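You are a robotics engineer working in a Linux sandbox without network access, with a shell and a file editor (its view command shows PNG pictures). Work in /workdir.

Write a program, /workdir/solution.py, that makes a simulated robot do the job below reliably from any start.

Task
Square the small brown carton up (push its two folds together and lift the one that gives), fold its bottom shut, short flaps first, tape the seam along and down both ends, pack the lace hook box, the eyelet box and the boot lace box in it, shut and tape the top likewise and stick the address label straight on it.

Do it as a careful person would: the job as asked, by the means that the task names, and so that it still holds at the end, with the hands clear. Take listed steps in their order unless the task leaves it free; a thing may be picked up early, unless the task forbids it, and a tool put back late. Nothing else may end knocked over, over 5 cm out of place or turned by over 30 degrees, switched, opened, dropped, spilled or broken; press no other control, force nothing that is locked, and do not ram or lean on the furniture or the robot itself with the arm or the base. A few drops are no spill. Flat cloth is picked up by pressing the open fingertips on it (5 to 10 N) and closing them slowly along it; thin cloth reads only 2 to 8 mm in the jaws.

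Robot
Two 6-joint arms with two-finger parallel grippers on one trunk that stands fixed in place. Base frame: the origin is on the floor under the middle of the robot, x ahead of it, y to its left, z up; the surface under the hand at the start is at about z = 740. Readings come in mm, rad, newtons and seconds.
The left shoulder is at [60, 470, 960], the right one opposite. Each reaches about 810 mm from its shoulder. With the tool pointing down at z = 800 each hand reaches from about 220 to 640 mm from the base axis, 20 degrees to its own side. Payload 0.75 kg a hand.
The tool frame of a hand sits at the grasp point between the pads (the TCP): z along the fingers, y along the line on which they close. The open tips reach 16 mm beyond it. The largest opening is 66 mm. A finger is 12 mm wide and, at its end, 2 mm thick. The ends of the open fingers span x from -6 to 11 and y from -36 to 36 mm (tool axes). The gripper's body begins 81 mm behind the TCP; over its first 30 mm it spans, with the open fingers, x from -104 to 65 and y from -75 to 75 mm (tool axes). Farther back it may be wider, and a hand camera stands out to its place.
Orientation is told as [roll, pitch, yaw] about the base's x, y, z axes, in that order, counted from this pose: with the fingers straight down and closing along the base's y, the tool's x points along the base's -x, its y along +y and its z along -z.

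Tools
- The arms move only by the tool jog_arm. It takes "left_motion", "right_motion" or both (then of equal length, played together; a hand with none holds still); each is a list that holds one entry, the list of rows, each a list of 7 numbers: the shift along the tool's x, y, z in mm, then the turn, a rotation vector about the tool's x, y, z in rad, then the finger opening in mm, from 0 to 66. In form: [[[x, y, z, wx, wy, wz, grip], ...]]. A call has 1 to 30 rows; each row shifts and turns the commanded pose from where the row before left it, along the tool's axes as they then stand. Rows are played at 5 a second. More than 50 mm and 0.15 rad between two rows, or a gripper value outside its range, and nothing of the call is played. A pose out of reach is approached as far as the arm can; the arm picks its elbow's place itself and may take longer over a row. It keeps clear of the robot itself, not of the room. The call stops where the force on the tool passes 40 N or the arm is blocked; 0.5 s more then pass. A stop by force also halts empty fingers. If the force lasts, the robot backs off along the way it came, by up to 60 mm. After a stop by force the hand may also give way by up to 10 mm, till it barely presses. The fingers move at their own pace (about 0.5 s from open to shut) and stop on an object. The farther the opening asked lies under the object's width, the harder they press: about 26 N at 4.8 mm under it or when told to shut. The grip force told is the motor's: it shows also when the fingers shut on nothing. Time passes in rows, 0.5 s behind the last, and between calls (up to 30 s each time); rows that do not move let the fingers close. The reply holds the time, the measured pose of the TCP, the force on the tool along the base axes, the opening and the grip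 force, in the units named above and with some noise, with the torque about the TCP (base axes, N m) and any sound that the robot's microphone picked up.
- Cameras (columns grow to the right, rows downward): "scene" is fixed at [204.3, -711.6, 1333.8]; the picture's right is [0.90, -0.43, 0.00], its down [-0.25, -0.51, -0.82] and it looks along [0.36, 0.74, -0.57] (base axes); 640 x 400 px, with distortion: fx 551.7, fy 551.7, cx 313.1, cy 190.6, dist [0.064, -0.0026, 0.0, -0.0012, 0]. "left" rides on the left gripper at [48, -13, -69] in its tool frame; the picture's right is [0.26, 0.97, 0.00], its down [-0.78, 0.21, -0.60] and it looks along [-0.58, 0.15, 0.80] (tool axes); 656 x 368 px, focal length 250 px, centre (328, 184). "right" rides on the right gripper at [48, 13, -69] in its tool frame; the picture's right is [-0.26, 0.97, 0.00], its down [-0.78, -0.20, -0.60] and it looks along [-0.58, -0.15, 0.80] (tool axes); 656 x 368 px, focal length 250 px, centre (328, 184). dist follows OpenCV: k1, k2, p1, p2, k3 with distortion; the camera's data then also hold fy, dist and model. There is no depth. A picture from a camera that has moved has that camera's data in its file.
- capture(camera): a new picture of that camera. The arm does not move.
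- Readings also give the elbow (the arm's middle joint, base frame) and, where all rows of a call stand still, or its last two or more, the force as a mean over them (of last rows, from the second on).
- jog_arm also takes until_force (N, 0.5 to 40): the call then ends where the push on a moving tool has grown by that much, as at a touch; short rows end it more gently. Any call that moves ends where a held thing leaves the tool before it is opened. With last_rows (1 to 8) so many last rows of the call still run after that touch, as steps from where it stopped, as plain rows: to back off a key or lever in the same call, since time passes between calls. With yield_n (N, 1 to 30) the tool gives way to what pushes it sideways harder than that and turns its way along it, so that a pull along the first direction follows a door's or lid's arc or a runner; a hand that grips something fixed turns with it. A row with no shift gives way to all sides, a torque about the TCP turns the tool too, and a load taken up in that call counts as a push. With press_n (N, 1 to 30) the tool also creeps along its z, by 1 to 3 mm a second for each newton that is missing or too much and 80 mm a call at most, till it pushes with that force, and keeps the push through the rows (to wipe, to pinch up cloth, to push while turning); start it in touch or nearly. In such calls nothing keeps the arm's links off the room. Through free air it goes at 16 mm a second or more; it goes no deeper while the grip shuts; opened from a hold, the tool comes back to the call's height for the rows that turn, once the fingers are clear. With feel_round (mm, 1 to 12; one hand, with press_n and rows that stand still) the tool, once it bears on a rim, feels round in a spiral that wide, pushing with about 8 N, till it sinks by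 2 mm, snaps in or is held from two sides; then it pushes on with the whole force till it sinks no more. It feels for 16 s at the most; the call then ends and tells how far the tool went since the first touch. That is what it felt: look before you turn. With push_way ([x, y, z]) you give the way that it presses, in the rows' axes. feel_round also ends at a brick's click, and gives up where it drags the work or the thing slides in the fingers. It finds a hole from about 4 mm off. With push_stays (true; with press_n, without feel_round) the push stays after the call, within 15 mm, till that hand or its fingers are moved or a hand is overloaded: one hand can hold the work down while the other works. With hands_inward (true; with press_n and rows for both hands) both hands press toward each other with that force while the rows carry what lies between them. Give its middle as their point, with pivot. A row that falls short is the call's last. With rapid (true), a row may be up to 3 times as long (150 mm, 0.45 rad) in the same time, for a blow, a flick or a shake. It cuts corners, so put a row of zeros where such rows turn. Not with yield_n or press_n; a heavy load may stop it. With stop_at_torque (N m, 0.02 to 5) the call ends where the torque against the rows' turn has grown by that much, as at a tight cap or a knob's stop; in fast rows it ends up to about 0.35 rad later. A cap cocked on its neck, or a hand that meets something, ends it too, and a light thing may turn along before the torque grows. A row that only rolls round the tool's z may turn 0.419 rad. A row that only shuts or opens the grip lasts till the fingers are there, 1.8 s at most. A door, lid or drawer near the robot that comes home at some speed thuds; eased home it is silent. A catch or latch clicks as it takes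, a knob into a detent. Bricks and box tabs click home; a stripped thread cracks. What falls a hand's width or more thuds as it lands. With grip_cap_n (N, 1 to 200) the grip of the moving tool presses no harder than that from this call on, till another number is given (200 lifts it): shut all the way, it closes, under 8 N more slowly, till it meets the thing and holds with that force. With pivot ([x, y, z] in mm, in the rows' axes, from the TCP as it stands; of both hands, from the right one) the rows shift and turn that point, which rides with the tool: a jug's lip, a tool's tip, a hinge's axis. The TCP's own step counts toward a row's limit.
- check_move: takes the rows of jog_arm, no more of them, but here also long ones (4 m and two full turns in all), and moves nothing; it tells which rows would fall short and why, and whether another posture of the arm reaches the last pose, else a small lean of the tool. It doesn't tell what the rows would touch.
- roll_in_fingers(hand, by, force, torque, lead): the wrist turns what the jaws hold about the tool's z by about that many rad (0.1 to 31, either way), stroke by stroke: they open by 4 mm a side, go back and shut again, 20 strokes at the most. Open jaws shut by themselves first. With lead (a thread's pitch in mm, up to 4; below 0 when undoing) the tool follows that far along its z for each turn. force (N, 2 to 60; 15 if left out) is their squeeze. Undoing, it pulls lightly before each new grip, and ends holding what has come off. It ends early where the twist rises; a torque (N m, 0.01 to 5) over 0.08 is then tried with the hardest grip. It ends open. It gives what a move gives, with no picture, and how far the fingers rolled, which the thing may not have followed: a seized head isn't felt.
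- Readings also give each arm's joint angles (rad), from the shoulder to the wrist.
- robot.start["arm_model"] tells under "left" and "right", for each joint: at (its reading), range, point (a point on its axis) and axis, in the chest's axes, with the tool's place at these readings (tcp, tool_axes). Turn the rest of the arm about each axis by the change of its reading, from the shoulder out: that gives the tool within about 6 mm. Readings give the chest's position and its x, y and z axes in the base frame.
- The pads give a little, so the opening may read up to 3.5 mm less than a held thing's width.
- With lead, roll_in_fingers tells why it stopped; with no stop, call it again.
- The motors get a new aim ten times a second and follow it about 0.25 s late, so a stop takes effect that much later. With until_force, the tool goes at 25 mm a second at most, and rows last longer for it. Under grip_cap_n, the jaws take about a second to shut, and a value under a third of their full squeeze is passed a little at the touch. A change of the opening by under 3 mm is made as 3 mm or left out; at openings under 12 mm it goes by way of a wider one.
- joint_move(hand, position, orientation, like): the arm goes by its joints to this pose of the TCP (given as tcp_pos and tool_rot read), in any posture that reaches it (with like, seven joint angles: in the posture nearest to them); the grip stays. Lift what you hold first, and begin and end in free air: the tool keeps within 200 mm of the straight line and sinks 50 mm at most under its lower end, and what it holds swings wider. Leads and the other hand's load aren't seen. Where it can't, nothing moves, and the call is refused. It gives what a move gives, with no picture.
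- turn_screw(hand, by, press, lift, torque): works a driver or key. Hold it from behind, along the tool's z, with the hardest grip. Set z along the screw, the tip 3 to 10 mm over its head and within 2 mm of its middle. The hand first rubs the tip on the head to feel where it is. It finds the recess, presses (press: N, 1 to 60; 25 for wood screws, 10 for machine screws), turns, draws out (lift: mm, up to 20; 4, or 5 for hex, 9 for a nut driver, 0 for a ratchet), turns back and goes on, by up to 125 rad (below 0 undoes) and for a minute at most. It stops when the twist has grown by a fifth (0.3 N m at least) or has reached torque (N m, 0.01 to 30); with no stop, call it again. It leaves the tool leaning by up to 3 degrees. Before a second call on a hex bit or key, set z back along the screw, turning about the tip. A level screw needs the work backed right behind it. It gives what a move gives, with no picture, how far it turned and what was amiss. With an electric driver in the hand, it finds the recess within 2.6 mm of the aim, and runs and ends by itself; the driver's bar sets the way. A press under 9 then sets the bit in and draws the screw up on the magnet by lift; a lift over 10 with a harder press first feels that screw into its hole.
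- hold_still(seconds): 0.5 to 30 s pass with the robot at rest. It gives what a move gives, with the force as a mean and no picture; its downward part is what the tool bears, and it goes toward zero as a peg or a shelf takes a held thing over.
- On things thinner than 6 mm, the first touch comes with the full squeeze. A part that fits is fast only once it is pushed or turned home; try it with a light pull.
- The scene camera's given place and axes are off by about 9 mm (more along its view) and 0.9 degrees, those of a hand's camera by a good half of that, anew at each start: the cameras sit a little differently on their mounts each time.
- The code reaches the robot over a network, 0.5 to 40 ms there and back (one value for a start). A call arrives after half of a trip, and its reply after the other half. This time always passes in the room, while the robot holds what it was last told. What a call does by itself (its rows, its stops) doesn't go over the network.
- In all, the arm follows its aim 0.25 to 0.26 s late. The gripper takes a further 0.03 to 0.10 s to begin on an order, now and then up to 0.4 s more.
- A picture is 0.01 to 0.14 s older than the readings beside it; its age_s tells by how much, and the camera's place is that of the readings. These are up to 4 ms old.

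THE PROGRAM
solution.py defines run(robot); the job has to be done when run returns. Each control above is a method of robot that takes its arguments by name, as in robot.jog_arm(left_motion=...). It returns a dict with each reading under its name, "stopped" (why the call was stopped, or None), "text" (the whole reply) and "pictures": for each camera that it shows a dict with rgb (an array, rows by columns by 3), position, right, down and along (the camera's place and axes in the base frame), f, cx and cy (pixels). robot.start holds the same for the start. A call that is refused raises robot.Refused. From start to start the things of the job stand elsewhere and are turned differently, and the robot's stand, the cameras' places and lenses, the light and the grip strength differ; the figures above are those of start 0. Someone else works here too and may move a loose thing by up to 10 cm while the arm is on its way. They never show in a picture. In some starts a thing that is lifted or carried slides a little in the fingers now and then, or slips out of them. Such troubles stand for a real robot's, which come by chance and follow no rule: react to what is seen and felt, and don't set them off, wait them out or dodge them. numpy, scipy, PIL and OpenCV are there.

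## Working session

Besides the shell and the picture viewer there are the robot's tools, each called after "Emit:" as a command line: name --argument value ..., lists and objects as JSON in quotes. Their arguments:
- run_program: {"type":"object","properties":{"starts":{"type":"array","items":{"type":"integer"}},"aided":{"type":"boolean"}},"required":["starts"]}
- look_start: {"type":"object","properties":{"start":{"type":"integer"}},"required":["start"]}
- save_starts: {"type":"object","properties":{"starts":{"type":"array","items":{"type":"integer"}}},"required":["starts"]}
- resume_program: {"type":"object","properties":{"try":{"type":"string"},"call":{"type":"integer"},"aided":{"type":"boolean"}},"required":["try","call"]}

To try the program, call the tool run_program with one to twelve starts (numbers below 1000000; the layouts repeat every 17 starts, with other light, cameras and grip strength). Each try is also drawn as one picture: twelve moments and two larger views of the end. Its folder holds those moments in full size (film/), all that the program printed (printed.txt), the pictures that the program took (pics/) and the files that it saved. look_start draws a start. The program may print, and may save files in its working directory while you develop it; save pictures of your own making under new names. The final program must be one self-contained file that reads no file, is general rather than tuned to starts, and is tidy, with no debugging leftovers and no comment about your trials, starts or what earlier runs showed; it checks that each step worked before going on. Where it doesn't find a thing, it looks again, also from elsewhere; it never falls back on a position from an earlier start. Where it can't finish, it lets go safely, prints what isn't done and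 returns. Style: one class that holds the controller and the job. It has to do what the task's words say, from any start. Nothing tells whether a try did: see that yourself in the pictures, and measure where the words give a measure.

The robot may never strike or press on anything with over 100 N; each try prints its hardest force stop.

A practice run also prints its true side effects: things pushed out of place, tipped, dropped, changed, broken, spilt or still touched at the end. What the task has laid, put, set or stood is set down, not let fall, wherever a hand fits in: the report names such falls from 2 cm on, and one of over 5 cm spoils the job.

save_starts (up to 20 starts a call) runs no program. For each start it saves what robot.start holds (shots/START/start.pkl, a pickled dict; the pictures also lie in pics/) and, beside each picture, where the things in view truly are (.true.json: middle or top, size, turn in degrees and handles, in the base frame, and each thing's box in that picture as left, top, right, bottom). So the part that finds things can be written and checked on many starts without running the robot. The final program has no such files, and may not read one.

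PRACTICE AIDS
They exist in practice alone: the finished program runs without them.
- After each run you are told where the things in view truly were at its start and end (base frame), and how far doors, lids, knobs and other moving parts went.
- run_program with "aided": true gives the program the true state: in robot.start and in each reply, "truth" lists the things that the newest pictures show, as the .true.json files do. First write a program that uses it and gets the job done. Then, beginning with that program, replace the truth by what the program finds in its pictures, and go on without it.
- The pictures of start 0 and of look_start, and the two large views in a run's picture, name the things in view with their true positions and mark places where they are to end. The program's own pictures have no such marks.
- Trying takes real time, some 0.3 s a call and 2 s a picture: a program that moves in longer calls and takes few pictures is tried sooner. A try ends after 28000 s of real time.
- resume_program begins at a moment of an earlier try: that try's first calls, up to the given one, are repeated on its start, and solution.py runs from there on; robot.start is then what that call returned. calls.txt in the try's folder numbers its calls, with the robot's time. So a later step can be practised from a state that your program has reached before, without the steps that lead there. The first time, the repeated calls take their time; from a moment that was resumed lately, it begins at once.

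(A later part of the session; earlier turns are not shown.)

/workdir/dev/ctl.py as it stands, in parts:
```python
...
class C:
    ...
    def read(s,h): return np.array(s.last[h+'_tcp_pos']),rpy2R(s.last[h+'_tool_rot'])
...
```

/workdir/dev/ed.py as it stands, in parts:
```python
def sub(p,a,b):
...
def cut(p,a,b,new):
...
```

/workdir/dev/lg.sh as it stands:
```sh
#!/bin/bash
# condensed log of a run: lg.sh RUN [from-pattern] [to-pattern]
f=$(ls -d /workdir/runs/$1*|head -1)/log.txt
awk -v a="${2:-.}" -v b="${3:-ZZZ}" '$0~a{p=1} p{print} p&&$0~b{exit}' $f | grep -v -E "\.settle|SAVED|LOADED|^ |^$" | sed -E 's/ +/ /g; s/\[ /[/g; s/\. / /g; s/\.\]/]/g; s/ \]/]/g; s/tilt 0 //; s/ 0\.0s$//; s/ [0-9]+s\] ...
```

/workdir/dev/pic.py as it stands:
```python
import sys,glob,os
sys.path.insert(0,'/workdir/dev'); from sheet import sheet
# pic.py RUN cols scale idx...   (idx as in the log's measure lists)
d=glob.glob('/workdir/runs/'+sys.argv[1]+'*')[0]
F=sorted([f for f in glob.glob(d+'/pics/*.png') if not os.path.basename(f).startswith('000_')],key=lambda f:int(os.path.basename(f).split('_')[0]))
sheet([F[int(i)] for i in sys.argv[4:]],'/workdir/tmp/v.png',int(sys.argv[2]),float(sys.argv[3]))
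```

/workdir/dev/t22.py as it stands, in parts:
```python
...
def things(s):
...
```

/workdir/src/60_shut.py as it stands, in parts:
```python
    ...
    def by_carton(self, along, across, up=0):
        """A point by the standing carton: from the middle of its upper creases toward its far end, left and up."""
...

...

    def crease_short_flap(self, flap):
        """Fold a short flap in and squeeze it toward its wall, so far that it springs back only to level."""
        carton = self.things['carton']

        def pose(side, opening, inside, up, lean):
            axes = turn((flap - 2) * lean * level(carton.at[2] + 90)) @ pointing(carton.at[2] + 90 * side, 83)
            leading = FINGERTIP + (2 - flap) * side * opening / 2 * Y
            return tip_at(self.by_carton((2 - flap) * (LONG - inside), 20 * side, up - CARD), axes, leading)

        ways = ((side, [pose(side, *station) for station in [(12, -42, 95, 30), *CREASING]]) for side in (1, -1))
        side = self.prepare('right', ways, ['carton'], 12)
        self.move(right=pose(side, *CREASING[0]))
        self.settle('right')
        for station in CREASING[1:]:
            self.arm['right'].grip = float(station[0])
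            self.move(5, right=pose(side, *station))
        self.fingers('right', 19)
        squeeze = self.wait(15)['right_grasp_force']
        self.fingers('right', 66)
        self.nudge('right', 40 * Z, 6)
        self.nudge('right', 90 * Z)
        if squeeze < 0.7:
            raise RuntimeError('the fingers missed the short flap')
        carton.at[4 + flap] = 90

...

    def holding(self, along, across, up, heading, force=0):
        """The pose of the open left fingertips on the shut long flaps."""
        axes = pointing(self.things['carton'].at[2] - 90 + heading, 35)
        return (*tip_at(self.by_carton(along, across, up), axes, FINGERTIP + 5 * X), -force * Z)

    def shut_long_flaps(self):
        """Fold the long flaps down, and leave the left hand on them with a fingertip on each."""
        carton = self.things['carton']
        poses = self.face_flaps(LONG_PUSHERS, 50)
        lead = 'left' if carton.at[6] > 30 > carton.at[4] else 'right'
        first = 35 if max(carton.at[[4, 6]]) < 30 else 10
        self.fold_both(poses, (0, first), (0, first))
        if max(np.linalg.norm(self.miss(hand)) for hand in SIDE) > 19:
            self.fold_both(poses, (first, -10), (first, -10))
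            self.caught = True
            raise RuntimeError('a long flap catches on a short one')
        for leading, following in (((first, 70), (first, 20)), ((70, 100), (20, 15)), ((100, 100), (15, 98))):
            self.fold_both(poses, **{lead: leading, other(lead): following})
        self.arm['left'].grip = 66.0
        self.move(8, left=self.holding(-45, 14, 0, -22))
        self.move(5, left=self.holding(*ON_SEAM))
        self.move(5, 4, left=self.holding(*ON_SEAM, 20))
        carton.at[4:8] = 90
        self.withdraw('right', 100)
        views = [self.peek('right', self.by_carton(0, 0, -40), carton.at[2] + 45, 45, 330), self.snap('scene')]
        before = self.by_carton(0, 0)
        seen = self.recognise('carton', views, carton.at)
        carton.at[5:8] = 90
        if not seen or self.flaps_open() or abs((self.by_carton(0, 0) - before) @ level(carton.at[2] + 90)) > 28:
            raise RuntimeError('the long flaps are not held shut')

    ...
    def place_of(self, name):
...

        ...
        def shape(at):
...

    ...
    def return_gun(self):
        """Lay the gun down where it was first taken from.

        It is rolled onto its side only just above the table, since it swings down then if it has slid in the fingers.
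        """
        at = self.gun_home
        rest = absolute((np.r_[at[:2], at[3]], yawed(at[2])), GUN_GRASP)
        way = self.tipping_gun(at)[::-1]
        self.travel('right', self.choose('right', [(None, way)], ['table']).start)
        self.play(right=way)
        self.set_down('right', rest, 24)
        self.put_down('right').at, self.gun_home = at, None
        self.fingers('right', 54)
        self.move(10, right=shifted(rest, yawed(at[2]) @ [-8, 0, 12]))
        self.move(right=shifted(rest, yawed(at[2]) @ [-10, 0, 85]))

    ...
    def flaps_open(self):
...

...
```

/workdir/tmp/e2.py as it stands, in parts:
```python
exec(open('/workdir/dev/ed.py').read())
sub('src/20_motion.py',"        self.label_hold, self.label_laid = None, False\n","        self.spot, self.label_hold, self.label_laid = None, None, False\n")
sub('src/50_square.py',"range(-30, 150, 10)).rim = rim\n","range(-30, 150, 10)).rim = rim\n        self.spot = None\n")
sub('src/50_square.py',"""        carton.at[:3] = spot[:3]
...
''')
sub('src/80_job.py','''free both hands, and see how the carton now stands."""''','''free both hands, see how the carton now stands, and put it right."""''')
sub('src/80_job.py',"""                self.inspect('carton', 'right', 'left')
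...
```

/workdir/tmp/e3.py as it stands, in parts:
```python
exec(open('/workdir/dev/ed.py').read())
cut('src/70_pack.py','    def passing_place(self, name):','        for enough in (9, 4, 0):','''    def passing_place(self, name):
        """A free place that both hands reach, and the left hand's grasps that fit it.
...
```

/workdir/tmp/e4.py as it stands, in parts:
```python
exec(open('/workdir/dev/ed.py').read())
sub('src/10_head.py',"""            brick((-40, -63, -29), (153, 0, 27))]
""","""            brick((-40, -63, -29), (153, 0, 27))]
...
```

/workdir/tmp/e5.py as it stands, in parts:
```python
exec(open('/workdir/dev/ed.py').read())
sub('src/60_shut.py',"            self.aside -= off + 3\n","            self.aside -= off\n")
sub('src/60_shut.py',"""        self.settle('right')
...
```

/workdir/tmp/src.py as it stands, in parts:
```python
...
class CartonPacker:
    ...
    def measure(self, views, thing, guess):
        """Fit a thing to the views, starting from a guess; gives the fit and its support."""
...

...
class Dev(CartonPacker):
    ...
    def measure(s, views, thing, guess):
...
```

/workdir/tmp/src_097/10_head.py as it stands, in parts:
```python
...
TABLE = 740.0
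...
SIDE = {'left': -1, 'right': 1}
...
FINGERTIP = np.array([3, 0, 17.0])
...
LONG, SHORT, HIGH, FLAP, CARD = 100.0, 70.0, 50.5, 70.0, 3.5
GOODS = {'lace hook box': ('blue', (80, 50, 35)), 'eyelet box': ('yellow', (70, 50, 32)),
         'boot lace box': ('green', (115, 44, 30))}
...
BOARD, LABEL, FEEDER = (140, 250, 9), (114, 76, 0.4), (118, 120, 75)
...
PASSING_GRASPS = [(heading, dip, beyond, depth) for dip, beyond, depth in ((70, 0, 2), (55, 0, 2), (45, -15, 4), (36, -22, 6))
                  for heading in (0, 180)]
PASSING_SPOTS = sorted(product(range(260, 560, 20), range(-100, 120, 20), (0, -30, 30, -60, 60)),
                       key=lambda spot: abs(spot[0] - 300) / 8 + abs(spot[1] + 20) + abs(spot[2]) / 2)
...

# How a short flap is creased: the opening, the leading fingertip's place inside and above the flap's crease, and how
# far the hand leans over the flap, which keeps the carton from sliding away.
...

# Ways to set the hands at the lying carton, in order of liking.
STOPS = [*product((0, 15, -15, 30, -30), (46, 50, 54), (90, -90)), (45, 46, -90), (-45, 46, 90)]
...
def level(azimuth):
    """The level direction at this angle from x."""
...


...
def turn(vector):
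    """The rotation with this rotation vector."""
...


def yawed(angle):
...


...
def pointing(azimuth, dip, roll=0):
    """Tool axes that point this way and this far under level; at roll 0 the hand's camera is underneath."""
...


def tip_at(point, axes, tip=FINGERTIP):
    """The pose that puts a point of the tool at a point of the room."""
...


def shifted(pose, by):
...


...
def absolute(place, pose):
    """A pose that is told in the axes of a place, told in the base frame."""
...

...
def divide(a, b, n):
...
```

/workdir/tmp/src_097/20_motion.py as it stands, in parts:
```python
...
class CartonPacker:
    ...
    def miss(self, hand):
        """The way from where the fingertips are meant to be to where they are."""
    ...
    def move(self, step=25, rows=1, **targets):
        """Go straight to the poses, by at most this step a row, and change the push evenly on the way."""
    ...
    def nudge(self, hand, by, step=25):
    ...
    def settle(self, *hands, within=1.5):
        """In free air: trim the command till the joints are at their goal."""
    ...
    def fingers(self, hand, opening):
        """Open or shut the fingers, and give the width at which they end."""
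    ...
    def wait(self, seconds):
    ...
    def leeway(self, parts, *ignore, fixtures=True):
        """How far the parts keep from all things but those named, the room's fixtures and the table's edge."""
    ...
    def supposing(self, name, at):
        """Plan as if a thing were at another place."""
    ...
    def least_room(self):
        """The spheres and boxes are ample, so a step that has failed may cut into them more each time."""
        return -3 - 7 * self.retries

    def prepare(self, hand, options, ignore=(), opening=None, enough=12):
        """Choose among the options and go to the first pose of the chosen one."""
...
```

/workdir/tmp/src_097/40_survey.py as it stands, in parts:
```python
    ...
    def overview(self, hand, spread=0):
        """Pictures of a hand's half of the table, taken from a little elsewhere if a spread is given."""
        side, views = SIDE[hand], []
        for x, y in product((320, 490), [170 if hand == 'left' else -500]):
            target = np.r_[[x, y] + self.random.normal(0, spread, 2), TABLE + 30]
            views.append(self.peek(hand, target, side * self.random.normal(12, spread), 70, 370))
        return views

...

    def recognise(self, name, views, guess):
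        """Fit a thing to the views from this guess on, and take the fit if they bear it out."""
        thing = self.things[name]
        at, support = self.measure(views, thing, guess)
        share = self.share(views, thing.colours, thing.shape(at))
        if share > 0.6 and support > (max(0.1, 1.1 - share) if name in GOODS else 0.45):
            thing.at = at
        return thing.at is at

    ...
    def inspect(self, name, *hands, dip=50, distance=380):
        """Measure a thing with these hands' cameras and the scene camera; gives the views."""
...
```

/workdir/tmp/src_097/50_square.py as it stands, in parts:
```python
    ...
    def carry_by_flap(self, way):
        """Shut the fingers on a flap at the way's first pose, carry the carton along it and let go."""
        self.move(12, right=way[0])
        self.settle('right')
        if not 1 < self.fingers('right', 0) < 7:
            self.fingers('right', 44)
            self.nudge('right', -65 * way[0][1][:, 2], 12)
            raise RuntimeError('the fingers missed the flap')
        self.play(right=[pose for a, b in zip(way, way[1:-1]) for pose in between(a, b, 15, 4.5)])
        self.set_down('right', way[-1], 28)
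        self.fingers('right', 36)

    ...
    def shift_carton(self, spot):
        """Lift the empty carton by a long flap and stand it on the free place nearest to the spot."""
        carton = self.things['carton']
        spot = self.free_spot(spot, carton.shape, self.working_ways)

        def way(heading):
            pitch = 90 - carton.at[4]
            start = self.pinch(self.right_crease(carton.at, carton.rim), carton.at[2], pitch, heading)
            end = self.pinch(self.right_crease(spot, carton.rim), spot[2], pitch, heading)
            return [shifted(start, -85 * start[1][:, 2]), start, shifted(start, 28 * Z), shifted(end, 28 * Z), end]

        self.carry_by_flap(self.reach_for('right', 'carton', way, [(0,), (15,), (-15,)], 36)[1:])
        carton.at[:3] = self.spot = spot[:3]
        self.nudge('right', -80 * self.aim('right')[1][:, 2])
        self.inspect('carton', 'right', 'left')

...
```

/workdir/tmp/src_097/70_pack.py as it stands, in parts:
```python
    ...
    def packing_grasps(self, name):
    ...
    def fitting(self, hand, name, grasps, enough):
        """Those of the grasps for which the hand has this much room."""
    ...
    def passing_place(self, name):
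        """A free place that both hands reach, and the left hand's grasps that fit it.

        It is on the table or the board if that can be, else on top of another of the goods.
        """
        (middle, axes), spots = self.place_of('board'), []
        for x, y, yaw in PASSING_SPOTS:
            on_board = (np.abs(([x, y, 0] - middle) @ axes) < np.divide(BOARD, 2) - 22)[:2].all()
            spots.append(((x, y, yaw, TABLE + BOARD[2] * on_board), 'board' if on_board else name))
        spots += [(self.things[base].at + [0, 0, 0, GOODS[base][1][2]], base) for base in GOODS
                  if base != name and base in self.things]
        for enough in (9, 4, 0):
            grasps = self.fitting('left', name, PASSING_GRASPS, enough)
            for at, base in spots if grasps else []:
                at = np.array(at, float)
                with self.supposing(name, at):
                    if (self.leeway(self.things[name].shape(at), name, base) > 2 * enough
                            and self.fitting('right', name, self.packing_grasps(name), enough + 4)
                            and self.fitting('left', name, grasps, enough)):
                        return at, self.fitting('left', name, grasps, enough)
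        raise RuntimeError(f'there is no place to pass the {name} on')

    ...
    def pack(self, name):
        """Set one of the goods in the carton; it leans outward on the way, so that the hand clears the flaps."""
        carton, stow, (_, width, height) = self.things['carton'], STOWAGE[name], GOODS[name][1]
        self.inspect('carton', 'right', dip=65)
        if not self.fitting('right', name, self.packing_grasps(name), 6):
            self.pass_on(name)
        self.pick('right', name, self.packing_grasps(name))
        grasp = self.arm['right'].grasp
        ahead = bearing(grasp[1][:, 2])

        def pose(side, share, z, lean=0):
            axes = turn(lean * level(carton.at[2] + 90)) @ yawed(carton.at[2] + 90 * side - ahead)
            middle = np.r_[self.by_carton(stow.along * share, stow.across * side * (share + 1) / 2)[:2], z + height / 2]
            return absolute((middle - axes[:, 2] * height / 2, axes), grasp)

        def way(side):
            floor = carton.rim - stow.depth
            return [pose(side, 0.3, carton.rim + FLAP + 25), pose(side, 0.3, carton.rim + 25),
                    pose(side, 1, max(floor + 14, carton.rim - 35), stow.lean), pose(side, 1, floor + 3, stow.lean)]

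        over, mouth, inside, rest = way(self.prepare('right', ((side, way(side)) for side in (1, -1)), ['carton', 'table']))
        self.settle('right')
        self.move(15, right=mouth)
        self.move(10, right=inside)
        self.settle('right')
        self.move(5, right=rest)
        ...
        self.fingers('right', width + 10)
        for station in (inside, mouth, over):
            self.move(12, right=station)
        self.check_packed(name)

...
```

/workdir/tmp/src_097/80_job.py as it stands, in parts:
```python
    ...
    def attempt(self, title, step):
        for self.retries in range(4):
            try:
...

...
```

```bash
cd /workdir; sed -n 1,/def\ measure/p src/30_vision.py | sed -n '1,200p' | grep -v '^$' | sed -n '28,175p'; cat dev/t22.py | head -40
```

```text
        mount, (p, axes) = self.mount[view.camera], self.nominal[view.camera]
        p, axes = p + mount[:3], turn(mount[3:]) @ axes
        if view.camera == 'scene':
            return p, axes
        tcp, tool = forward(view.camera, view.q + self.arm[view.camera].offset)
        return tcp + tool @ p, tool @ axes
    @staticmethod
    def project(view, lens, points):
        local = (points - lens[0]) @ lens[1]
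        return view.centre + view.f * local[..., :2] / np.maximum(local[..., 2:], 1)
    @staticmethod
    def evidence(view, colours):
        """For each pixel: 1 where it has one of the colours, -1 where it has not, 0 where the dark robot may be."""
        if colours not in view.scores:
            away = {name: np.min([np.hypot(view.chroma[..., 0] - a, view.chroma[..., 1] - b) for a, b in shades], 0)
                    for name, shades in COLOURS.items()}
            light, score = view.bright / view.white, -1
            def nearness(names):
                own, rest = ([away[name] for name in away if (name in names) == wanted] for wanted in (True, False))
                return np.clip((np.min(rest, 0) - np.min(own, 0)) / 0.25, -1, 1)
            grey = nearness({'white'})
            if set(colours) - {'white'}:
                score = nearness(set(colours) - {'white'}) * np.clip((view.bright - 32) / 22, 0, 1)
                score *= np.where(grey > 0, np.clip(10 * light - 4.5, 0, 1), 1)
            if 'white' in colours:
                score = np.maximum(score, np.minimum(grey, np.clip((light - 0.92) / 0.2, -(len(colours) == 1), 1)))
            view.scores[colours] = score.astype(np.float32)
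        return view.scores[colours]
    def outlines(self, view, lens, parts):
        """The outline of each part in the picture, and each of its corners as a mix of the part's points."""
        found = []
        for part in parts:
            depth, mix = (part - lens[0]) @ lens[1][:, 2] - 12, np.eye(len(part))
            if depth.min() < 0:
                i, j = np.nonzero((depth[:, None] >= 0) & (depth < 0))
                t = (depth[i] / (depth[i] - depth[j]))[:, None]
                mix = np.vstack([mix[depth >= 0], mix[i] * (1 - t) + mix[j] * t])
            pixels = self.project(view, lens, mix @ part).astype(np.float32)
            hull = cv2.convexHull(pixels, returnPoints=False)[:, 0] if len(mix) else []
            found.append((pixels[hull], mix[hull]))
        return found
    @staticmethod
    def silhouette(view, outlines):
        mask = np.zeros(view.bright.shape, np.uint8)
        for pixels, _ in outlines:
            if len(pixels):
                cv2.fillConvexPoly(mask, np.round(pixels * 8).astype(np.int32), 1, shift=3)
        return mask
    def share(self, views, colours, parts):
        """Of the pixels in which the parts should show, the share that has the colours."""
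        scores = np.concatenate([self.evidence(view, colours)[self.silhouette(
            view, self.outlines(view, self.lens(view), parts)) > 0] for view in views])
        return (scores > 0.3).sum() / max(20, (np.abs(scores) > 0.3).sum())
    def edges(self, view, colours, parts, reach):
        """Pair points on the silhouette's rim with the picture's edges within this many pixels of them."""
        lens, points = self.lens(view), np.vstack(parts)
        outlines, first, mixes, normals = self.outlines(view, lens, parts), 0, [np.zeros((0, len(points)))], [[0, 0]]
        for part, (pixels, mix) in zip(parts, outlines):
            for i in range(len(pixels)):
                side = pixels[i] - pixels[i - 1]
                count = int(min(np.hypot(*side) / 5 + 0.6, 70))
                t = (np.arange(count)[:, None] + 0.5) / max(count, 1)
                mixes.append(np.zeros((count, len(points))))
                mixes[-1][:, first:first + len(part)] = mix[i - 1] * (1 - t) + mix[i] * t
                normals += [np.array([side[1], -side[0]]) / (np.hypot(*side) + 1e-9)] * count
            first += len(part)
        mix, normal = np.vstack(mixes), np.reshape(normals[1:], (-1, 2))
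        pixel = self.project(view, lens, mix @ points)
        rim = map_coordinates(self.silhouette(view, outlines), (pixel + 1.8 * normal).T[::-1], order=0, cval=1) == 0
        mix, normal, pixel = mix[rim], normal[rim], pixel[rim]
        offsets = np.arange(-reach - 3, reach + 3.1, 0.5)
        line = pixel[:, None] + normal[:, None] * offsets[:, None]
        profile = map_coordinates(self.evidence(view, colours), line.T[::-1], order=1).T
        window = np.lib.stride_tricks.sliding_window_view(profile, 13, axis=1)
        inner, outer = window[..., :5].mean(2), window[..., 8:].mean(2)
        fall = np.minimum(inner, -outer)
        best = (fall - 0.25 * np.abs(offsets[6:-6]) / reach - 0.3 * np.abs(window[..., 6])).argmax(1)
        each = np.arange(len(best))
        good = fall[each, best] > 0.4
        crossing = offsets[6 + best] + 0.25 * np.clip(window[each, best, 2:11].sum(1), -4, 4)
        middle = window[:, window.shape[1] // 2]
        in_sight = good | (np.minimum(np.abs(middle[:, 1]), np.abs(middle[:, 11])) > 0.5)
        return Record(view=view, mix=mix[good], normal=normal[good], in_sight=in_sight.sum(),
                      level=((pixel * normal).sum(1) + crossing)[good])
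    def slips(self, edges, parts):
        """By how many pixels the rim of the parts lies off each edge."""
        pixels = self.project(edges.view, self.lens(edges.view), edges.mix @ np.vstack(parts))
        return (pixels * edges.normal).sum(1) - edges.level
    def align(self, views, colours, shape, guess, spread, reaches):
        """Fit a shape's parameters to the edges; gives them, and the share of the rim in sight that lies on one."""
        free, at = np.flatnonzero(spread), np.array(guess, float)
        scale = np.array(spread, float)[free]
        def residuals(values):
            at[free] = values
            parts = shape(at)
            slips = [self.slips(edges, parts) * edges.view.weight / max(1, reach / 5) for edges in paired]
            soft = np.concatenate(slips)
            return np.r_[np.sign(soft) * np.sqrt(np.log1p(soft ** 2)), 2 * (values - np.take(guess, free)) / scale]
        for reach in reaches:
            paired = [self.edges(view, colours, shape(at), reach) for view in views]
            at[free] = least_squares(residuals, at[free].copy(), x_scale=scale, diff_step=None, max_nfev=12).x
        close = sum((np.abs(self.slips(edges, shape(at))) < 2).sum() * edges.view.weight for edges in paired)
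        return at, close / max(25, sum(edges.in_sight * edges.view.weight for edges in paired))
    def climb(self, views, colours, shape, guess, spread):
        """Shift a shape's parameters step by step till it covers as much of its colours as it can; flaps also leap."""
        lenses = [self.lens(view) for view in views]
        def cover(at):
            parts = shape(at)
            return sum(view.weight * float(np.vdot(self.evidence(view, colours), self.silhouette(
                view, self.outlines(view, lens, parts)))) for view, lens in zip(views, lenses))
        at, best = np.array(guess, float), cover(guess)
        for size in (1, 0.5, 6, 3, 1, 0.5, 0.25, 0.12, 0.06):
            for _ in range(8):
                before = best
                for i, sign in product(np.flatnonzero(spread)[4 * (size > 1):], (1, -1)):
                    trial = at + np.eye(len(at))[i] * sign * size * spread[i]
                    trial[4:] = np.clip(trial[4:], -25, 90)
                    value = cover(trial)
                    if value > best + 15 * size:
                        at, best = trial, value
                if best == before:
                    break
        return at
    def plan_view(self, views, colours, z):
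        """The evidence as it falls on a level plane over the table, in cells of 5 mm; also the cells' places."""
        cells = np.stack(np.meshgrid(np.arange(160, 720, 5.0), np.arange(-800, 520, 5.0), [z], indexing='ij'), 3)[:, :, 0]
        seen = np.array([map_coordinates(self.evidence(view, colours), self.project(
            view, self.lens(view), cells).T[::-1], order=1).T for view in views])
        return seen.sum(0) / np.maximum(np.abs(seen).sum(0), 1), cells
    def scan(self, views, thing):
        """Search the table for the place and yaw at which a thing that shows all the marking colours fits best."""
        z = min(np.vstack(thing.shape(thing.at))[:, 2].max() - 3, TABLE + 80)
        seen, cells = self.plan_view(views, thing.colours, z)
        marked = [np.maximum(self.plan_view(views, (mark,), z)[0], 0) for mark in thing.marks]
        best = -np.inf, thing.at
        for yaw in thing.yaws:
            inside = np.zeros((121, 121), np.uint8)
            for part in thing.shape(np.r_[0, 0, yaw, thing.at[3:]]):
                cv2.fillConvexPoly(inside, cv2.convexHull(np.round(part[:, 1::-1] / 5 + 60).astype(np.int32)), 1)
            near = cv2.dilate(inside, np.ones((7, 7), np.uint8))
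            match = cv2.filter2D(seen, -1, 1.5 * inside - 0.5 * near, borderType=cv2.BORDER_CONSTANT)
            for mark in marked:
                match *= np.minimum(1, cv2.filter2D(mark, -1, near / (0.15 * inside.sum())))
            if match.max() > best[0]:
                best = match.max(), np.r_[cells.reshape(-1, 3)[match.argmax(), :2], yaw, thing.at[3:]]
        return best[1]
    def measure(self, views, thing, guess):
exec(open('/workdir/dev/off.py').read())
import re
def view(s,d,S,F,i):
    x=S[i]; rgb=cv2.imread(F[i])[...,::-1].copy(); s.reply=x['reply']; v=replay(s,{'pictures':{x['cam']:{**x['pic'],'rgb':rgb}}}); v.rgb=rgb; return v
def lazy(d):
    S=pickle.load(open(d+'/shots.pkl','rb')); F=sorted(glob.glob(d+'/pics/*.png'),key=lambda f:int(f.split('/')[-1].split('_')[0]))[-len(S):]
    s=CartonPacker(Replay(S[0]['reply'])); s.nominal=S[-1]['nominal']; s.mount=S[-1]['mount']
    for h in SIDE: s.arm[h].offset=S[-1]['off'][h]
    for i in range(3,min(32,len(S)),2): view(s,d,S,F,i)
    return s,S,lambda i:view(s,d,S,F,i)
def things(s):
    for name,(colour,size) in GOODS.items(): s.add(name,resting([block(size)]),(400,0,0,TABLE+BOARD[2]),(colour,'white'))
    s.add('label',resting([block(LABEL)]),(400,0,0,815),('white',)); s.add('tape gun',resting(GUN_BODY[:2]),(400,0,0,769),('red','amber'),('cloth',))
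if __name__=='__main__':
  for d in sorted(glob.glob('/workdir/runs/090_start*')):
    s,S,V=lazy(d); things(s); out=[]
    for l in open(d+'/log.txt'):
        m=re.search(r'measure (label|tape gun|\w+ \w*\s?box) \[(\d+)\] from \[([^]]*)\] to \[([^]]*)\].*TRUE \[([^]]*)\]',l)
        if not m: continue
        at=np.array(m[4].split(),float); tr=np.array(m[5].split(','),float)
        if at[1]<-120 and m[1]!='tape gun': continue
        t=s.things[m[1]]; v=V(int(m[2])); a,sup=s.align([v],t.colours,t.shape,at,(12,12,8,12),(7,4,3))
        out.append(f"{m[1][:4]}/{v.camera[0]} dz{a[3]-at[3]:.0f} ({sup:.1f})")
    print(d[-3:],' | '.join(out))
```

```bash
cd /workdir; python3 dev/pic.py 097_start186 2 0.9 27 28 31 32
```

```text
(no output)
```

View /workdir/tmp/v.png

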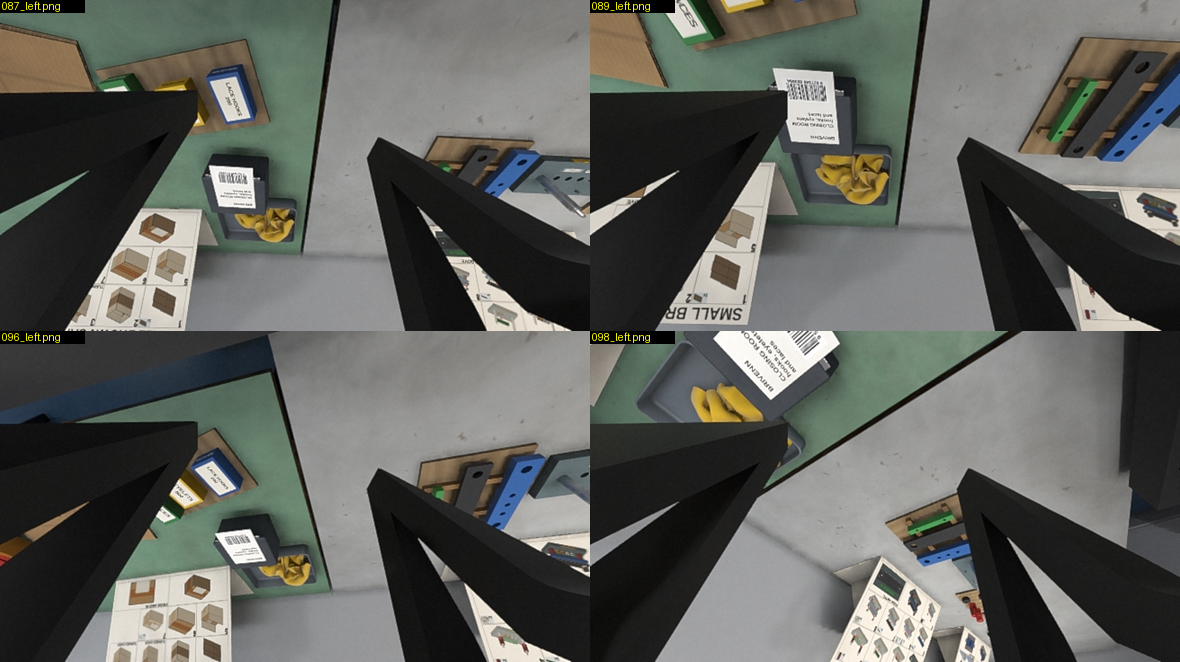

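```bash
cd /workdir; W=330 dev/lg.sh 097_start182 "===== tape2" | grep -E "shut_long|TROUBLE|measure carton|choose|face_fl" | sed -E 's/leftB: 9[0-9],? ?|frontB: 90,? ?|backB: 90,? ?|rightB: 9[0-9],? ?//g; s/tilt 90 W [0-9.]+//; s/F\[[^]]*\]//g' | head -42 | cut -c1-250
```

```text
[675] choose right ((45, 55), 0) room 17 [14 38 65 35 107 -129]
[677] choose left ((38, 36), 0) room 18 [85 42 63 -52 49 75]
[679] .face_flaps:1376 L tip[262.7 -173.6 892.3] m[0.2 -1.1 0.8]  R tip[430.5 -243.9 898.6] m[-0.4 -1.2 -1.9]  
[682] .shut_long_flaps:1441 L tip[283.8 -200.4 887.9] m[-13.4 -2.9 3.2]  R tip[400.1 -220.6 895] m[6.3 -4.7 5.3]  TRUE [346.2 -195.5 792] 53.0  {backT: 25, frontT: 26, leftT: 88, rightT: 90}
[683] .shut_long_flaps:1447 L tip[282.3 -190.4 887] m[-4.7 -0.3 -3.1]  R tip[384 -206.1 874.6] m[4.6 -0.7 9.6]  TRUE [346.2 -195.5 792] 53.0  {backT: 53, frontT: 18, leftT: 87, rightT: 90}
[684] .shut_long_flaps:1447 L tip[279.7 -188.5 889] m[-3.7 -1 -2.1]  R tip[378 -199.7 845] m[1 4 2.7]  w49.3 g0.0 TRUE [346.2 -195.5 792] 53.0  {backT: 90, frontT: 14, leftT: 90, rightT: 90}
[685] .shut_long_flaps:1447 L tip[315.7 -216.2 857.3] m[-0.5 -4.9 12.5]  R tip[378.1 -199.8 844.8] m[1.1 3.9 2.5]  w49.1 g0.0 TRUE [346.2 -195.5 792] 53.0  {backT: 90, frontT: 81, leftT: 90, rightT: 90}
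[686] .shut_long_flaps:1449 L tip[315.9 -231.2 854.5] m[0.5 -0.1 6.9]  R tip[378.1 -199.7 844.9] m[1.1 4 2.6]  w49.1 g0.1 TRUE [346.2 -195.5 792] 53.0  {backT: 90, frontT: 85, leftT: 90, rightT: 90}
[687] .shut_long_flaps:1450 L tip[321.9 -247.3 856] m[-2.4 -1.4 8.4]  R tip[378.1 -199.8 844.8] m[1.1 3.9 2.5]  w49.1 g0.0 TRUE [346.2 -195.5 792] 53.0  {backT: 90, frontT: 84, leftT: 90, rightT: 90}
[688] .shut_long_flaps:1451 L tip[323.9 -245 849.1] m[-0.4 0.9 1.5]  R tip[378.1 -199.9 844.7] m[1.1 3.8 2.4]  w49.0 g0.1 TRUE [346.2 -195.5 792] 53.0  {backT: 90, frontT: 90, leftT: 90, rightT: 90}
[692] measure carton [106, 107] from [351.8 -200.2 54.1 91.5 90 90 90 90] to [354.4 -200.6 54.4 90.6 62.1 90 67.8 90] sup 0.62 sh 0.98 TRUE [346 -195.8 792] 53.0  {backT: 90, frontT: 90, leftT: 90, rightT: 90}
[692] TROUBLE tape2 the long flaps are not held shut @shut_and_tape>shut_long_flaps
[711] measure carton [108, 109, 110] from [354.4 -200.6 54.4 90.6 62.1 90 90 90] to [340.5 -166.8 54.3 90.8 55.2 89.5 46.3 90] sup 0.68 sh 0.97 TRUE [334 -163.8 792] 53.0  {backT: 53, frontT: 44, leftT: 88, rightT: 90}
[711] choose right (68, 0) room 12 [72 18 94 -22 76 114]
[724] measure carton [111, 112, 113] from [361.9 -182.8 53 90.8 55.2 89.5 46.3 90] to [360.5 -183 53.9 90.9 54.9 90 50.1 90] sup 0.72 sh 0.97 TRUE [355 -178.8 792] 53.0  {backT: 53, frontT: 44, leftT: 88, rightT: 90}
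[728] choose right ((58, 66), 0) room 40 [19 34 66 26 99 -125]
[730] choose left ((38, 36), 0) room 32 [83 38 70 -54 46 77]
[732] .face_flaps:1376 L tip[270.5 -153.4 891.7] m[-1.4 1 0.2]  R tip[439.8 -224.9 902.3] m[0.2 2 1.8]  
[736] .shut_long_flaps:1441 L tip[288.8 -167.2 892.7] m[-0.1 -0.4 1]  R tip[420 -215.3 899.1] m[-1.5 -1.5 -0.7]  
[737] .shut_long_flaps:1447 L tip[295.9 -171.5 892.6] m[-0.3 0.6 2.5]  R tip[386.5 -191.1 865.6] m[-0.8 -2.2 1.5]  TRUE [355 -178.8 792] 53.0  {backT: 63, frontT: 44, leftT: 88, rightT: 90}
[738] .shut_long_flaps:1447 L tip[294.4 -168.1 889.1] m[1.8 1.5 -2]  R tip[383.2 -187.6 843.3] m[-2.2 -0.2 1.8]  w49.3 g0.2 TRUE [355 -178.8 792] 53.0  {backT: 90, frontT: 44, leftT: 90, rightT: 90}
[739] .shut_long_flaps:1447 L tip[324.6 -197.3 856.4] m[-0.7 -3.9 11.6]  R tip[383.1 -187.6 843.3] m[-2.2 -0.2 1.8]  w49.3 g0.1 TRUE [355 -178.8 792] 53.0  {backT: 90, frontT: 82, leftT: 90, rightT: 90}
[740] .shut_long_flaps:1449 L tip[324.3 -214.8 854.2] m[0.2 -1.1 6.6]  R tip[383.1 -187.5 843.3] m[-2.3 -0.2 1.8]  w49.3 g0.1 TRUE [355 -178.8 792] 53.0  {backT: 90, frontT: 85, leftT: 90, rightT: 90}
[741] .shut_long_flaps:1450 L tip[331.6 -229 856.6] m[-1.3 -0.3 9]  R tip[385.9 -191.9 843.2] m[0.6 -4.5 1.6]  TRUE [358 -181.8 793] 53.0  {backT: 90, frontT: 83, leftT: 90, rightT: 90}
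[742] .shut_long_flaps:1451 L tip[331.4 -229.7 857] m[0 0 0]  TRUE [358 -182.8 792] 53.0  {backT: 90, frontT: 82, leftT: 90, rightT: 91}
[742] TROUBLE tape2 the move was stopped (stopped in row 3 (left hand): the force on the tool passed its limit at 40 N (the readings are from after the stop) (hand on the other arm); the commanded pose is now the measured one) @shut_and_tape>shut_lon
[764] measure carton [116, 117, 118] from [360.5 -183 53.9 90.9 54.9 90 50.1 90] to [362.2 -187.8 54 90.7 54.7 89.9 61.2 90] sup 0.75 sh 0.97 TRUE [358 -183.8 792] 53.0  {backT: 53, frontT: 53, leftT: 89, rightT: 90}
[768] choose right ((58, 66), 0) room 38 [18 34 66 26 99 -126]
[770] choose left ((38, 36), 0) room 32 [83 39 68 -53 46 76]
[772] .face_flaps:1376 L tip[273.3 -157.8 891.3] m[-0.3 1.3 -0.2]  R tip[441.8 -229.5 900.7] m[0.6 2.2 0.2]  
[776] .shut_long_flaps:1441 L tip[291.1 -170.9 891] m[0.4 0.5 -0.6]  R tip[425 -219.1 902.5] m[1.8 -0.5 2.7]  
[777] .shut_long_flaps:1447 L tip[299.3 -176.3 889.6] m[1.3 0.5 -0.5]  R tip[390.9 -193.8 869.1] m[2 -0.1 5]  TRUE [358 -183.8 792] 53.0  {backT: 60, frontT: 53, leftT: 89, rightT: 90}
[778] .shut_long_flaps:1447 L tip[296 -173.3 888.3] m[1.6 0.9 -2.8]  R tip[387.3 -191.6 843.9] m[0.4 0.7 2.4]  w49.3 g0.1 TRUE [358 -183.8 792] 53.0  {backT: 90, frontT: 53, leftT: 90, rightT: 90}
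[779] .shut_long_flaps:1447 L tip[328.2 -202 853.9] m[1.1 -4 9.1]  R tip[387.3 -191.7 843.6] m[0.4 0.5 2.1]  w49.1 g0.0 TRUE [358 -183.8 792] 53.0  {backT: 90, frontT: 85, leftT: 90, rightT: 90}
[780] .shut_long_flaps:1449 L tip[327.1 -219.7 853] m[1.3 -1.3 5.4]  R tip[387.3 -191.7 843.6] m[0.4 0.5 2]  w49.1 g0.2 TRUE [358 -183.8 792] 53.0  {backT: 90, frontT: 86, leftT: 90, rightT: 90}
[781] .shut_long_flaps:1450 L tip[332.4 -234.8 853.8] m[-2.2 -1.4 6.2]  R tip[387.5 -192 843.6] m[0.5 0.2 2.1]  w49.3 g0.0 
[782] .shut_long_flaps:1451 L tip[333.5 -233.7 849] m[-1.1 -0.2 1.5]  R tip[387.5 -192.1 843.5] m[0.6 0.1 2]  w49.1 g0.1 TRUE [358 -183.8 792] 53.0  {backT: 90, frontT: 90, leftT: 90, rightT: 90}
[786] measure carton [121, 122] from [362.2 -187.8 54 90.7 90 90 90 90] to [365.7 -188.4 53.7 89.9 53.3 19.9 71.3 90] sup 0.66 sh 0.95 TRUE [358 -183.8 792] 53.0  {backT: 90, frontT: 90, leftT: 90, rightT: 90}
[786] TROUBLE tape2 the long flaps are not held shut @shut_and_tape>shut_long_flaps
[805] measure carton [123, 124, 125] from [365.7 -188.4 53.7 89.9 53.3 90 90 90] to [350 -156.6 53.5 91 55.4 88.8 46.9 90] sup 0.63 sh 0.97 TRUE [344 -151.8 792] 53.0  {backT: 53, frontT: 45, leftT: 88, rightT: 90}
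[805] choose left (68, 0) room 22 [74 41 55 -14 67 41]
[820] measure carton [126, 127, 128] from [370.1 -171.8 53 91 55.4 88.8 46.9 90] to [369.3 -171.9 53.7 90.5 51 88.5 50.5 90] sup 0.72 sh 0.97 TRUE [365.3 -168.8 792] 52.0  {backT: 53, frontT: 45, leftT: 88, rightT: 90}
```

```bash
cd /workdir; for f in runs/09[0-7]_start*/log.txt; do grep -B1 "not held shut" $f | grep measure | sed -E "s/.* to (\[[^]]*\]) (sup [0-9.]+ sh [0-9.]+) TRUE (\[[^]]*\]).*(\{.*\})/\1 \2 \3 \4/; s/'//g; s/(left|right)[BT]: [0-9]+,? ?//g; s/ +/ /g" | sed "s|^|${f:5:12} |"; done; echo; echo all; for f in runs/09[57]_start*/log.txt; do grep -A1 "shut_long_flaps:14[45][0-9]" $f | grep "measure carton" | sed -E "s/.* to \[([^]]*)\].*/\1/" | awk '{printf "%d/%d ", $5, $7}'; done; echo; python3 dev/pic.py 097_start182 2 0.9 106 107 121 122
```

```text
090_start115 [ 361.4 -190.6 53.2 90.4 90. 90. 65.9 90. ] sup 0.79 sh 0.98 [ 362.7 -184.8 792. ] {frontB: 90, backB: 90, frontT: 90, backT: 90}
090_start115 [ 361.7 -190.6 53.2 90.3 90. 90. 63.6 90. ] sup 0.73 sh 0.98 [ 362.7 -185.8 792. ] {frontB: 90, backB: 90, frontT: 90, backT: 90}
090_start115 [ 361.6 -190.6 53.4 90.5 90. 90. 63.8 90. ] sup 0.76 sh 0.98 [ 362.7 -185.8 792. ] {frontB: 90, backB: 90, frontT: 90, backT: 90}
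090_start115 [ 361.7 -191. 53.4 90.4 90. 90. 61.4 90. ] sup 0.73 sh 0.98 [ 362.7 -185.8 792. ] {frontB: 90, backB: 90, frontT: 90, backT: 90}
095_start157 [ 373.4 -172.5 52.7 90.8 75. 75.7 90. 90. ] sup 0.73 sh 0.99 [ 366.2 -168.5 792. ] {backT: 90, backB: 90, frontT: 90, frontB: 90, }
095_start157 [ 373.3 -172.6 52.5 90.6 72.6 90. 90. 90. ] sup 0.75 sh 0.99 [ 366.2 -168.5 792. ] {backT: 90, backB: 90, frontT: 90, frontB: 90, }
097_start182 [ 354.4 -200.6 54.4 90.6 62.1 90. 67.8 90. ] sup 0.62 sh 0.98 [ 346. -195.8 792. ] {backB: 90, backT: 90, frontB: 90, frontT: 90, }
097_start182 [ 365.7 -188.4 53.7 89.9 53.3 19.9 71.3 90. ] sup 0.66 sh 0.95 [ 358. -183.8 792. ] {backB: 90, backT: 90, frontB: 90, frontT: 90, }

all
90/90 90/90 90/90 90/59 90/90 84/90 83/90 90/90 88/90 90/90 90/90 90/90 90/90 90/80 90/90 62/67 53/71 76/72 90/90 90/66 90/90 82/90 90/69 90/90 
```

View /workdir/tmp/v.png

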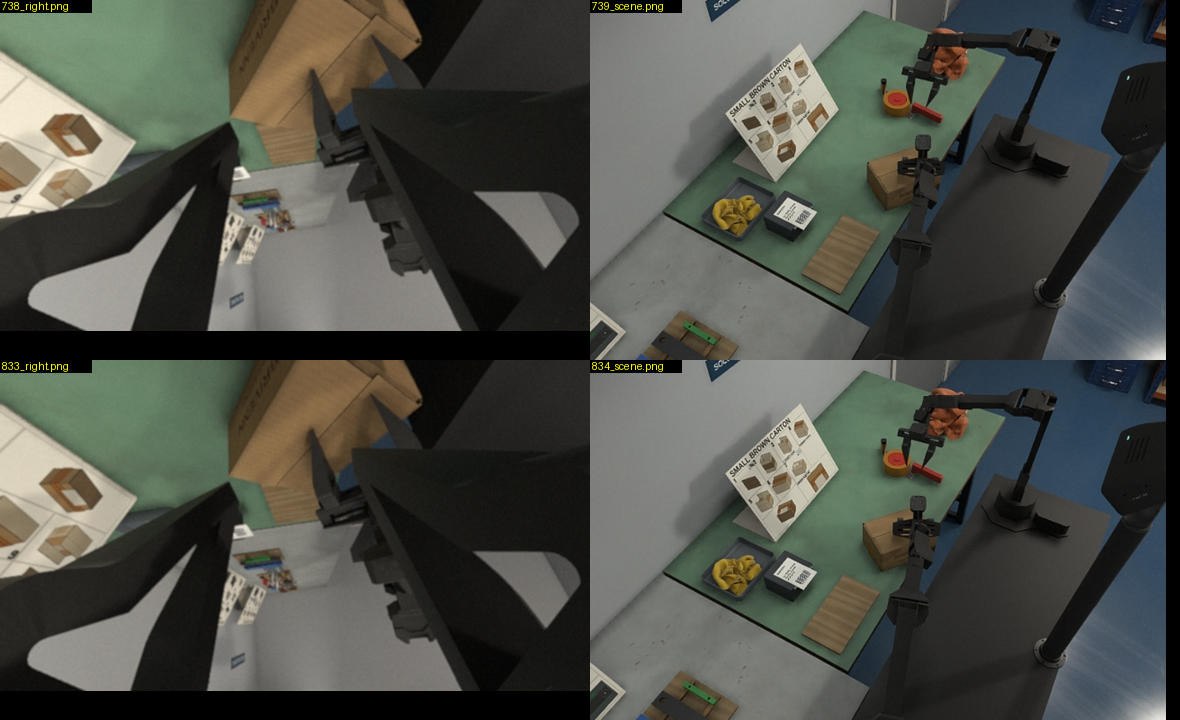

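```bash
cd /workdir; grep -h "shut_long_flaps:14[45][0-9]" runs/09[57]_start*/log.txt | grep -E "L tip[^R]*F\[ *-?[0-9]+ +-?[0-9]+ +(1[5-9]|2[0-9]|3[0-9])\]" | sed -E 's/.*L tip[^m]*m\[([^]]*)\].*/\1/' | awk '{printf "%s ", $3}'; echo
cat > tmp/e1.py <<'EOF'
exec(open('/workdir/dev/ed.py').read())
# creasing
cut('src/10_head.py', "# How a short flap is creased", "# Ways to set the hands", '''# How a short flap is folded: the opening, and the leading fingertip's place inside and above the flap's crease.
FOLDING = [(12, -34, 53), (21, 4, 56), (36, 26, 49), (51, 42, 35), (66, 52, 17)]
STRADDLING = 66, 53, -31

''')
cut('src/60_shut.py', "    def crease_short_flap(self, flap):", "    def holding(self", '''    def fold_short_flap(self, flap, crease):
        """Fold a short flap in; to crease it, squeeze it toward its wall, so far that it springs back only to level."""
        carton = self.things['carton']

        def pose(side, opening, inside, up):
            point = self.by_carton((2 - flap) * (LONG - inside), 20 * side, up - CARD)
            return tip_at(point, pointing(carton.at[2] + 90 * side, 83), FINGERTIP + (2 - flap) * side * opening / 2 * Y)

        ways = ((side, [pose(side, *station) for station in [(12, -34, 95), *FOLDING, STRADDLING]]) for side in (1, -1))
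        side = self.prepare('right', ways, ['carton'], 12)
        self.move(right=pose(side, *FOLDING[0]))
        self.settle('right')
        for station in FOLDING[1:] + [STRADDLING] * crease:
            self.arm['right'].grip = float(station[0])
            self.move(5, right=pose(side, *station))
        squeezed = False
        if crease and self.miss('right')[2] < 24:
            self.fingers('right', 19)
            squeezed = self.wait(15)['right_grasp_force'] > 0.7
            self.fingers('right', 66)
        self.nudge('right', 40 * Z, 6)
        self.nudge('right', 90 * Z)
        if crease and not squeezed:
            raise RuntimeError('the fingers missed the short flap')
        carton.at[4 + flap] = 90 if crease else 25

    def crease_short_flaps(self):
        """A flap that still stands is stiff and takes the carton along, so it is first only bent."""
        standing = [flap for flap in (1, 3) if self.things['carton'].at[4 + flap] < 30]
        for flap, crease in [*product(standing, [False]), (1, True), (3, True)]:
            self.fold_short_flap(flap, crease)
            self.inspect('carton', *(SIDE if crease and flap == 3 else ['right']))

''')
sub('src/60_shut.py', '''        carton.at[5:8] = 90
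        if not seen or self.flaps_open() or abs((self.by_carton(0, 0) - before) @ level(carton.at[2] + 90)) > 28:
''', '''        carton.at[4:8] = 90
        if not seen or self.miss('left')[2] > 10 or abs((self.by_carton(0, 0) - before) @ level(carton.at[2] + 90)) > 28:
''')
# the gun's place
sub('src/60_shut.py', '''        """Lay the gun down where it was first taken from.
''', '''        """Lay the gun down where it was first taken from, or a little ahead if that is tight by the robot's base.
''')
sub('src/60_shut.py', "        at = self.gun_home\n", "        at = self.gun_home + [np.clip(468 - self.gun_home[0], 0, 22), 0, 0, 0]\n")
sub('src/50_square.py', "way, [(0,), (15,), (-15,)], 36)[1:])", "way, [(0,), (15,), (-15,)], 60)[1:])")
sub('src/50_square.py', "            self.fingers('right', 44)\n", "            self.fingers('right', 52)\n")
# survey
sub('src/40_survey.py', "        for x, y in product((320, 490), [170 if hand == 'left' else -500]):\n",
    "        for x, y in {'left': ((320, 170), (490, 170), (330, 0)), 'right': ((320, -500), (490, -500))}[hand]:\n")
sub('src/40_survey.py', '''    def recognise(self, name, views, guess):
''', '''    def base_under(self, name, at):
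        """What one of the goods would stand on at this place, and how high: the table, the board or another of them."""
        bases = [(TABLE, name)]
        for base, size in [('board', BOARD), *((box, GOODS[box][1]) for box in GOODS if box != name and box in self.things)]:
            middle, axes = self.place_of(base)
            if (np.abs((at[:2] - middle[:2]) @ axes[:2, :2]) < np.divide(size[:2], 2)).all():
                bases.append((middle[2] + size[2], base))
        return max(bases)[::-1]

    def recognise(self, name, views, guess):
''')
sub('src/40_survey.py', '''        at, support = self.measure(views, thing, guess)
        share =''', '''        at, support = self.measure(views, thing, guess)
        if name in GOODS and 'board' in self.things and self.base_under(name, at)[1] != at[3]:
            at, support = self.measure(views, thing, np.r_[at[:3], self.base_under(name, at)[1]])
        share =''')
# passing and packing
sub('src/10_head.py', "range(260, 560, 20), range(-100, 120, 20)", "range(260, 440, 20), range(-100, 120, 20)")
cut('src/70_pack.py', "        (middle, axes), spots = self.place_of('board'), []", "        raise RuntimeError(f'there is no place to pass", '''        (middle, axes), spots = self.place_of('board'), []
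        for x, y, yaw in PASSING_SPOTS:
            on_board = (np.abs(([x, y, 0] - middle) @ axes) < np.divide(BOARD, 2) - 22)[:2].all()
            spots.append(((x, y, yaw, TABLE + BOARD[2] * on_board), 'board' if on_board else name))
        spots += [(self.things[base].at + [0, 0, 0, GOODS[base][1][2]], base) for base in GOODS
                  if base != name and base in self.things]
        for taking, enough in ((9, 9), (4, 4), (0, 9), (0, 0), (self.least_room(), 4), (self.least_room(), 0)):
            grasps = self.fitting('left', name, PASSING_GRASPS, taking)
            for at, base in spots if grasps else []:
                at = np.array(at, float)
                with self.supposing(name, at):
                    if (self.leeway(self.things[name].shape(at), name, base) > 2 * enough
                            and self.fitting('right', name, self.packing_grasps(name), enough + 4)
                            and self.fitting('left', name, grasps, enough)):
                        return at, self.fitting('left', name, grasps, enough)
''')
sub('src/70_pack.py', '''        """Set one of the goods in the carton; it leans outward on the way, so that the hand clears the flaps."""
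''', '''        """Set one of the goods in the carton.

        It enters lengthwise and is turned between the flaps; then it leans outward, so that the hand clears them.
        """
''')
sub('src/70_pack.py', '''        self.inspect('carton', 'right', dip=65)
        if not self.fitting('right', name, self.packing_grasps(name), 6):
''', '''        for box in [box for box in GOODS if box in self.things and self.retries][::-1]:
            with suppress(RuntimeError):
                self.inspect(box, 'left', dip=65, distance=330)
        self.inspect('carton', 'right', dip=65)
        if not self.fitting('right', name, self.packing_grasps(name), 6 - 4 * self.retries):
''')
cut('src/70_pack.py', "        def pose(side, share, z, lean=0):", "        self.move(10, right=inside)", '''        def pose(side, share, z, lean=0, yaw=90):
            axes = turn(lean * level(carton.at[2] + 90)) @ yawed(carton.at[2] + yaw * side - ahead)
            middle = np.r_[self.by_carton(stow.along * share, stow.across * side * (share + 1) / 2)[:2], z + height / 2]
            return absolute((middle - axes[:, 2] * height / 2, axes), grasp)

        def way(side):
            floor = carton.rim - stow.depth
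            return [pose(side, 0.3, carton.rim + FLAP + 25, yaw=25), pose(side, 0.3, carton.rim + 25, yaw=25),
                    pose(side, 0.3, carton.rim + 25), pose(side, 1, max(floor + 14, carton.rim - 35), stow.lean),
                    pose(side, 1, floor + 3, stow.lean)]

        ways = ((side, way(side)) for side in ((1, -1) if carton.at[4] < carton.at[6] + 7 else (-1, 1)))
        _, entered, mouth, inside, rest = way(self.prepare('right', ways, ['carton', 'table']))
        self.settle('right')
        self.move(15, right=entered)
        self.move(15, 10, right=mouth)
        self.settle('right')
''')
sub('src/70_pack.py', "        for station in (inside, mouth, over):\n", "        for station in (inside, mouth, shifted(mouth, FLAP * Z)):\n")
sub('src/80_job.py', "for self.retries in range(4):", "for self.retries in range(5):")
sub('src/20_motion.py', "return -3 - 7 * self.retries", "return -4 - 7 * min(self.retries, 3)")
EOF
python3 tmp/e1.py; grep -n "retries" src/*.py | cut -c1-170; grep -n "def between" -A10 src/10_head.py
```

```text
1.6 3 2.5 1 2 2.1 2.1 1 7.3 4 3.3 2.1 2.1 0.9 9.7 1.5 1.5 1.3 3.7 2.3 2.3 7.6 0.4 1.3 
src/20_motion.py:18:        self.retries, self.gun_home, self.aside, self.caught, self.torn = 0, None, 0, False, False
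src/20_motion.py:264:        return -4 - 7 * min(self.retries, 3)
src/60_shut.py:266:            if abs(off - self.aside) > 28 + 8 * self.retries:
src/70_pack.py:76:        for box in [box for box in GOODS if box in self.things and self.retries][::-1]:
src/70_pack.py:80:        if not self.fitting('right', name, self.packing_grasps(name), 6 - 4 * self.retries):
src/70_pack.py:129:        inset = 13 + 3 * self.retries
src/80_job.py:48:        for self.retries in range(5):
174:def between(a, b, step=25, twist=7):
175-    """Poses on the straight way from a to b, without a."""
176-    w = rotvec(b[1] @ a[1].T)
177-    n = int(max(np.linalg.norm(b[0] - a[0]) / step, np.degrees(np.linalg.norm(w)) / twist)) + 1
178-    return divide(a, b, n)
179-
180-
181-def divide(a, b, n):
182-    t = np.arange(1, n + 1)[:, None] / n
183-    return list(zip(a[0] + (b[0] - a[0]) * t, Rotation.from_rotvec(rotvec(b[1] @ a[1].T) * t).as_matrix() @ a[1]))
184-
```

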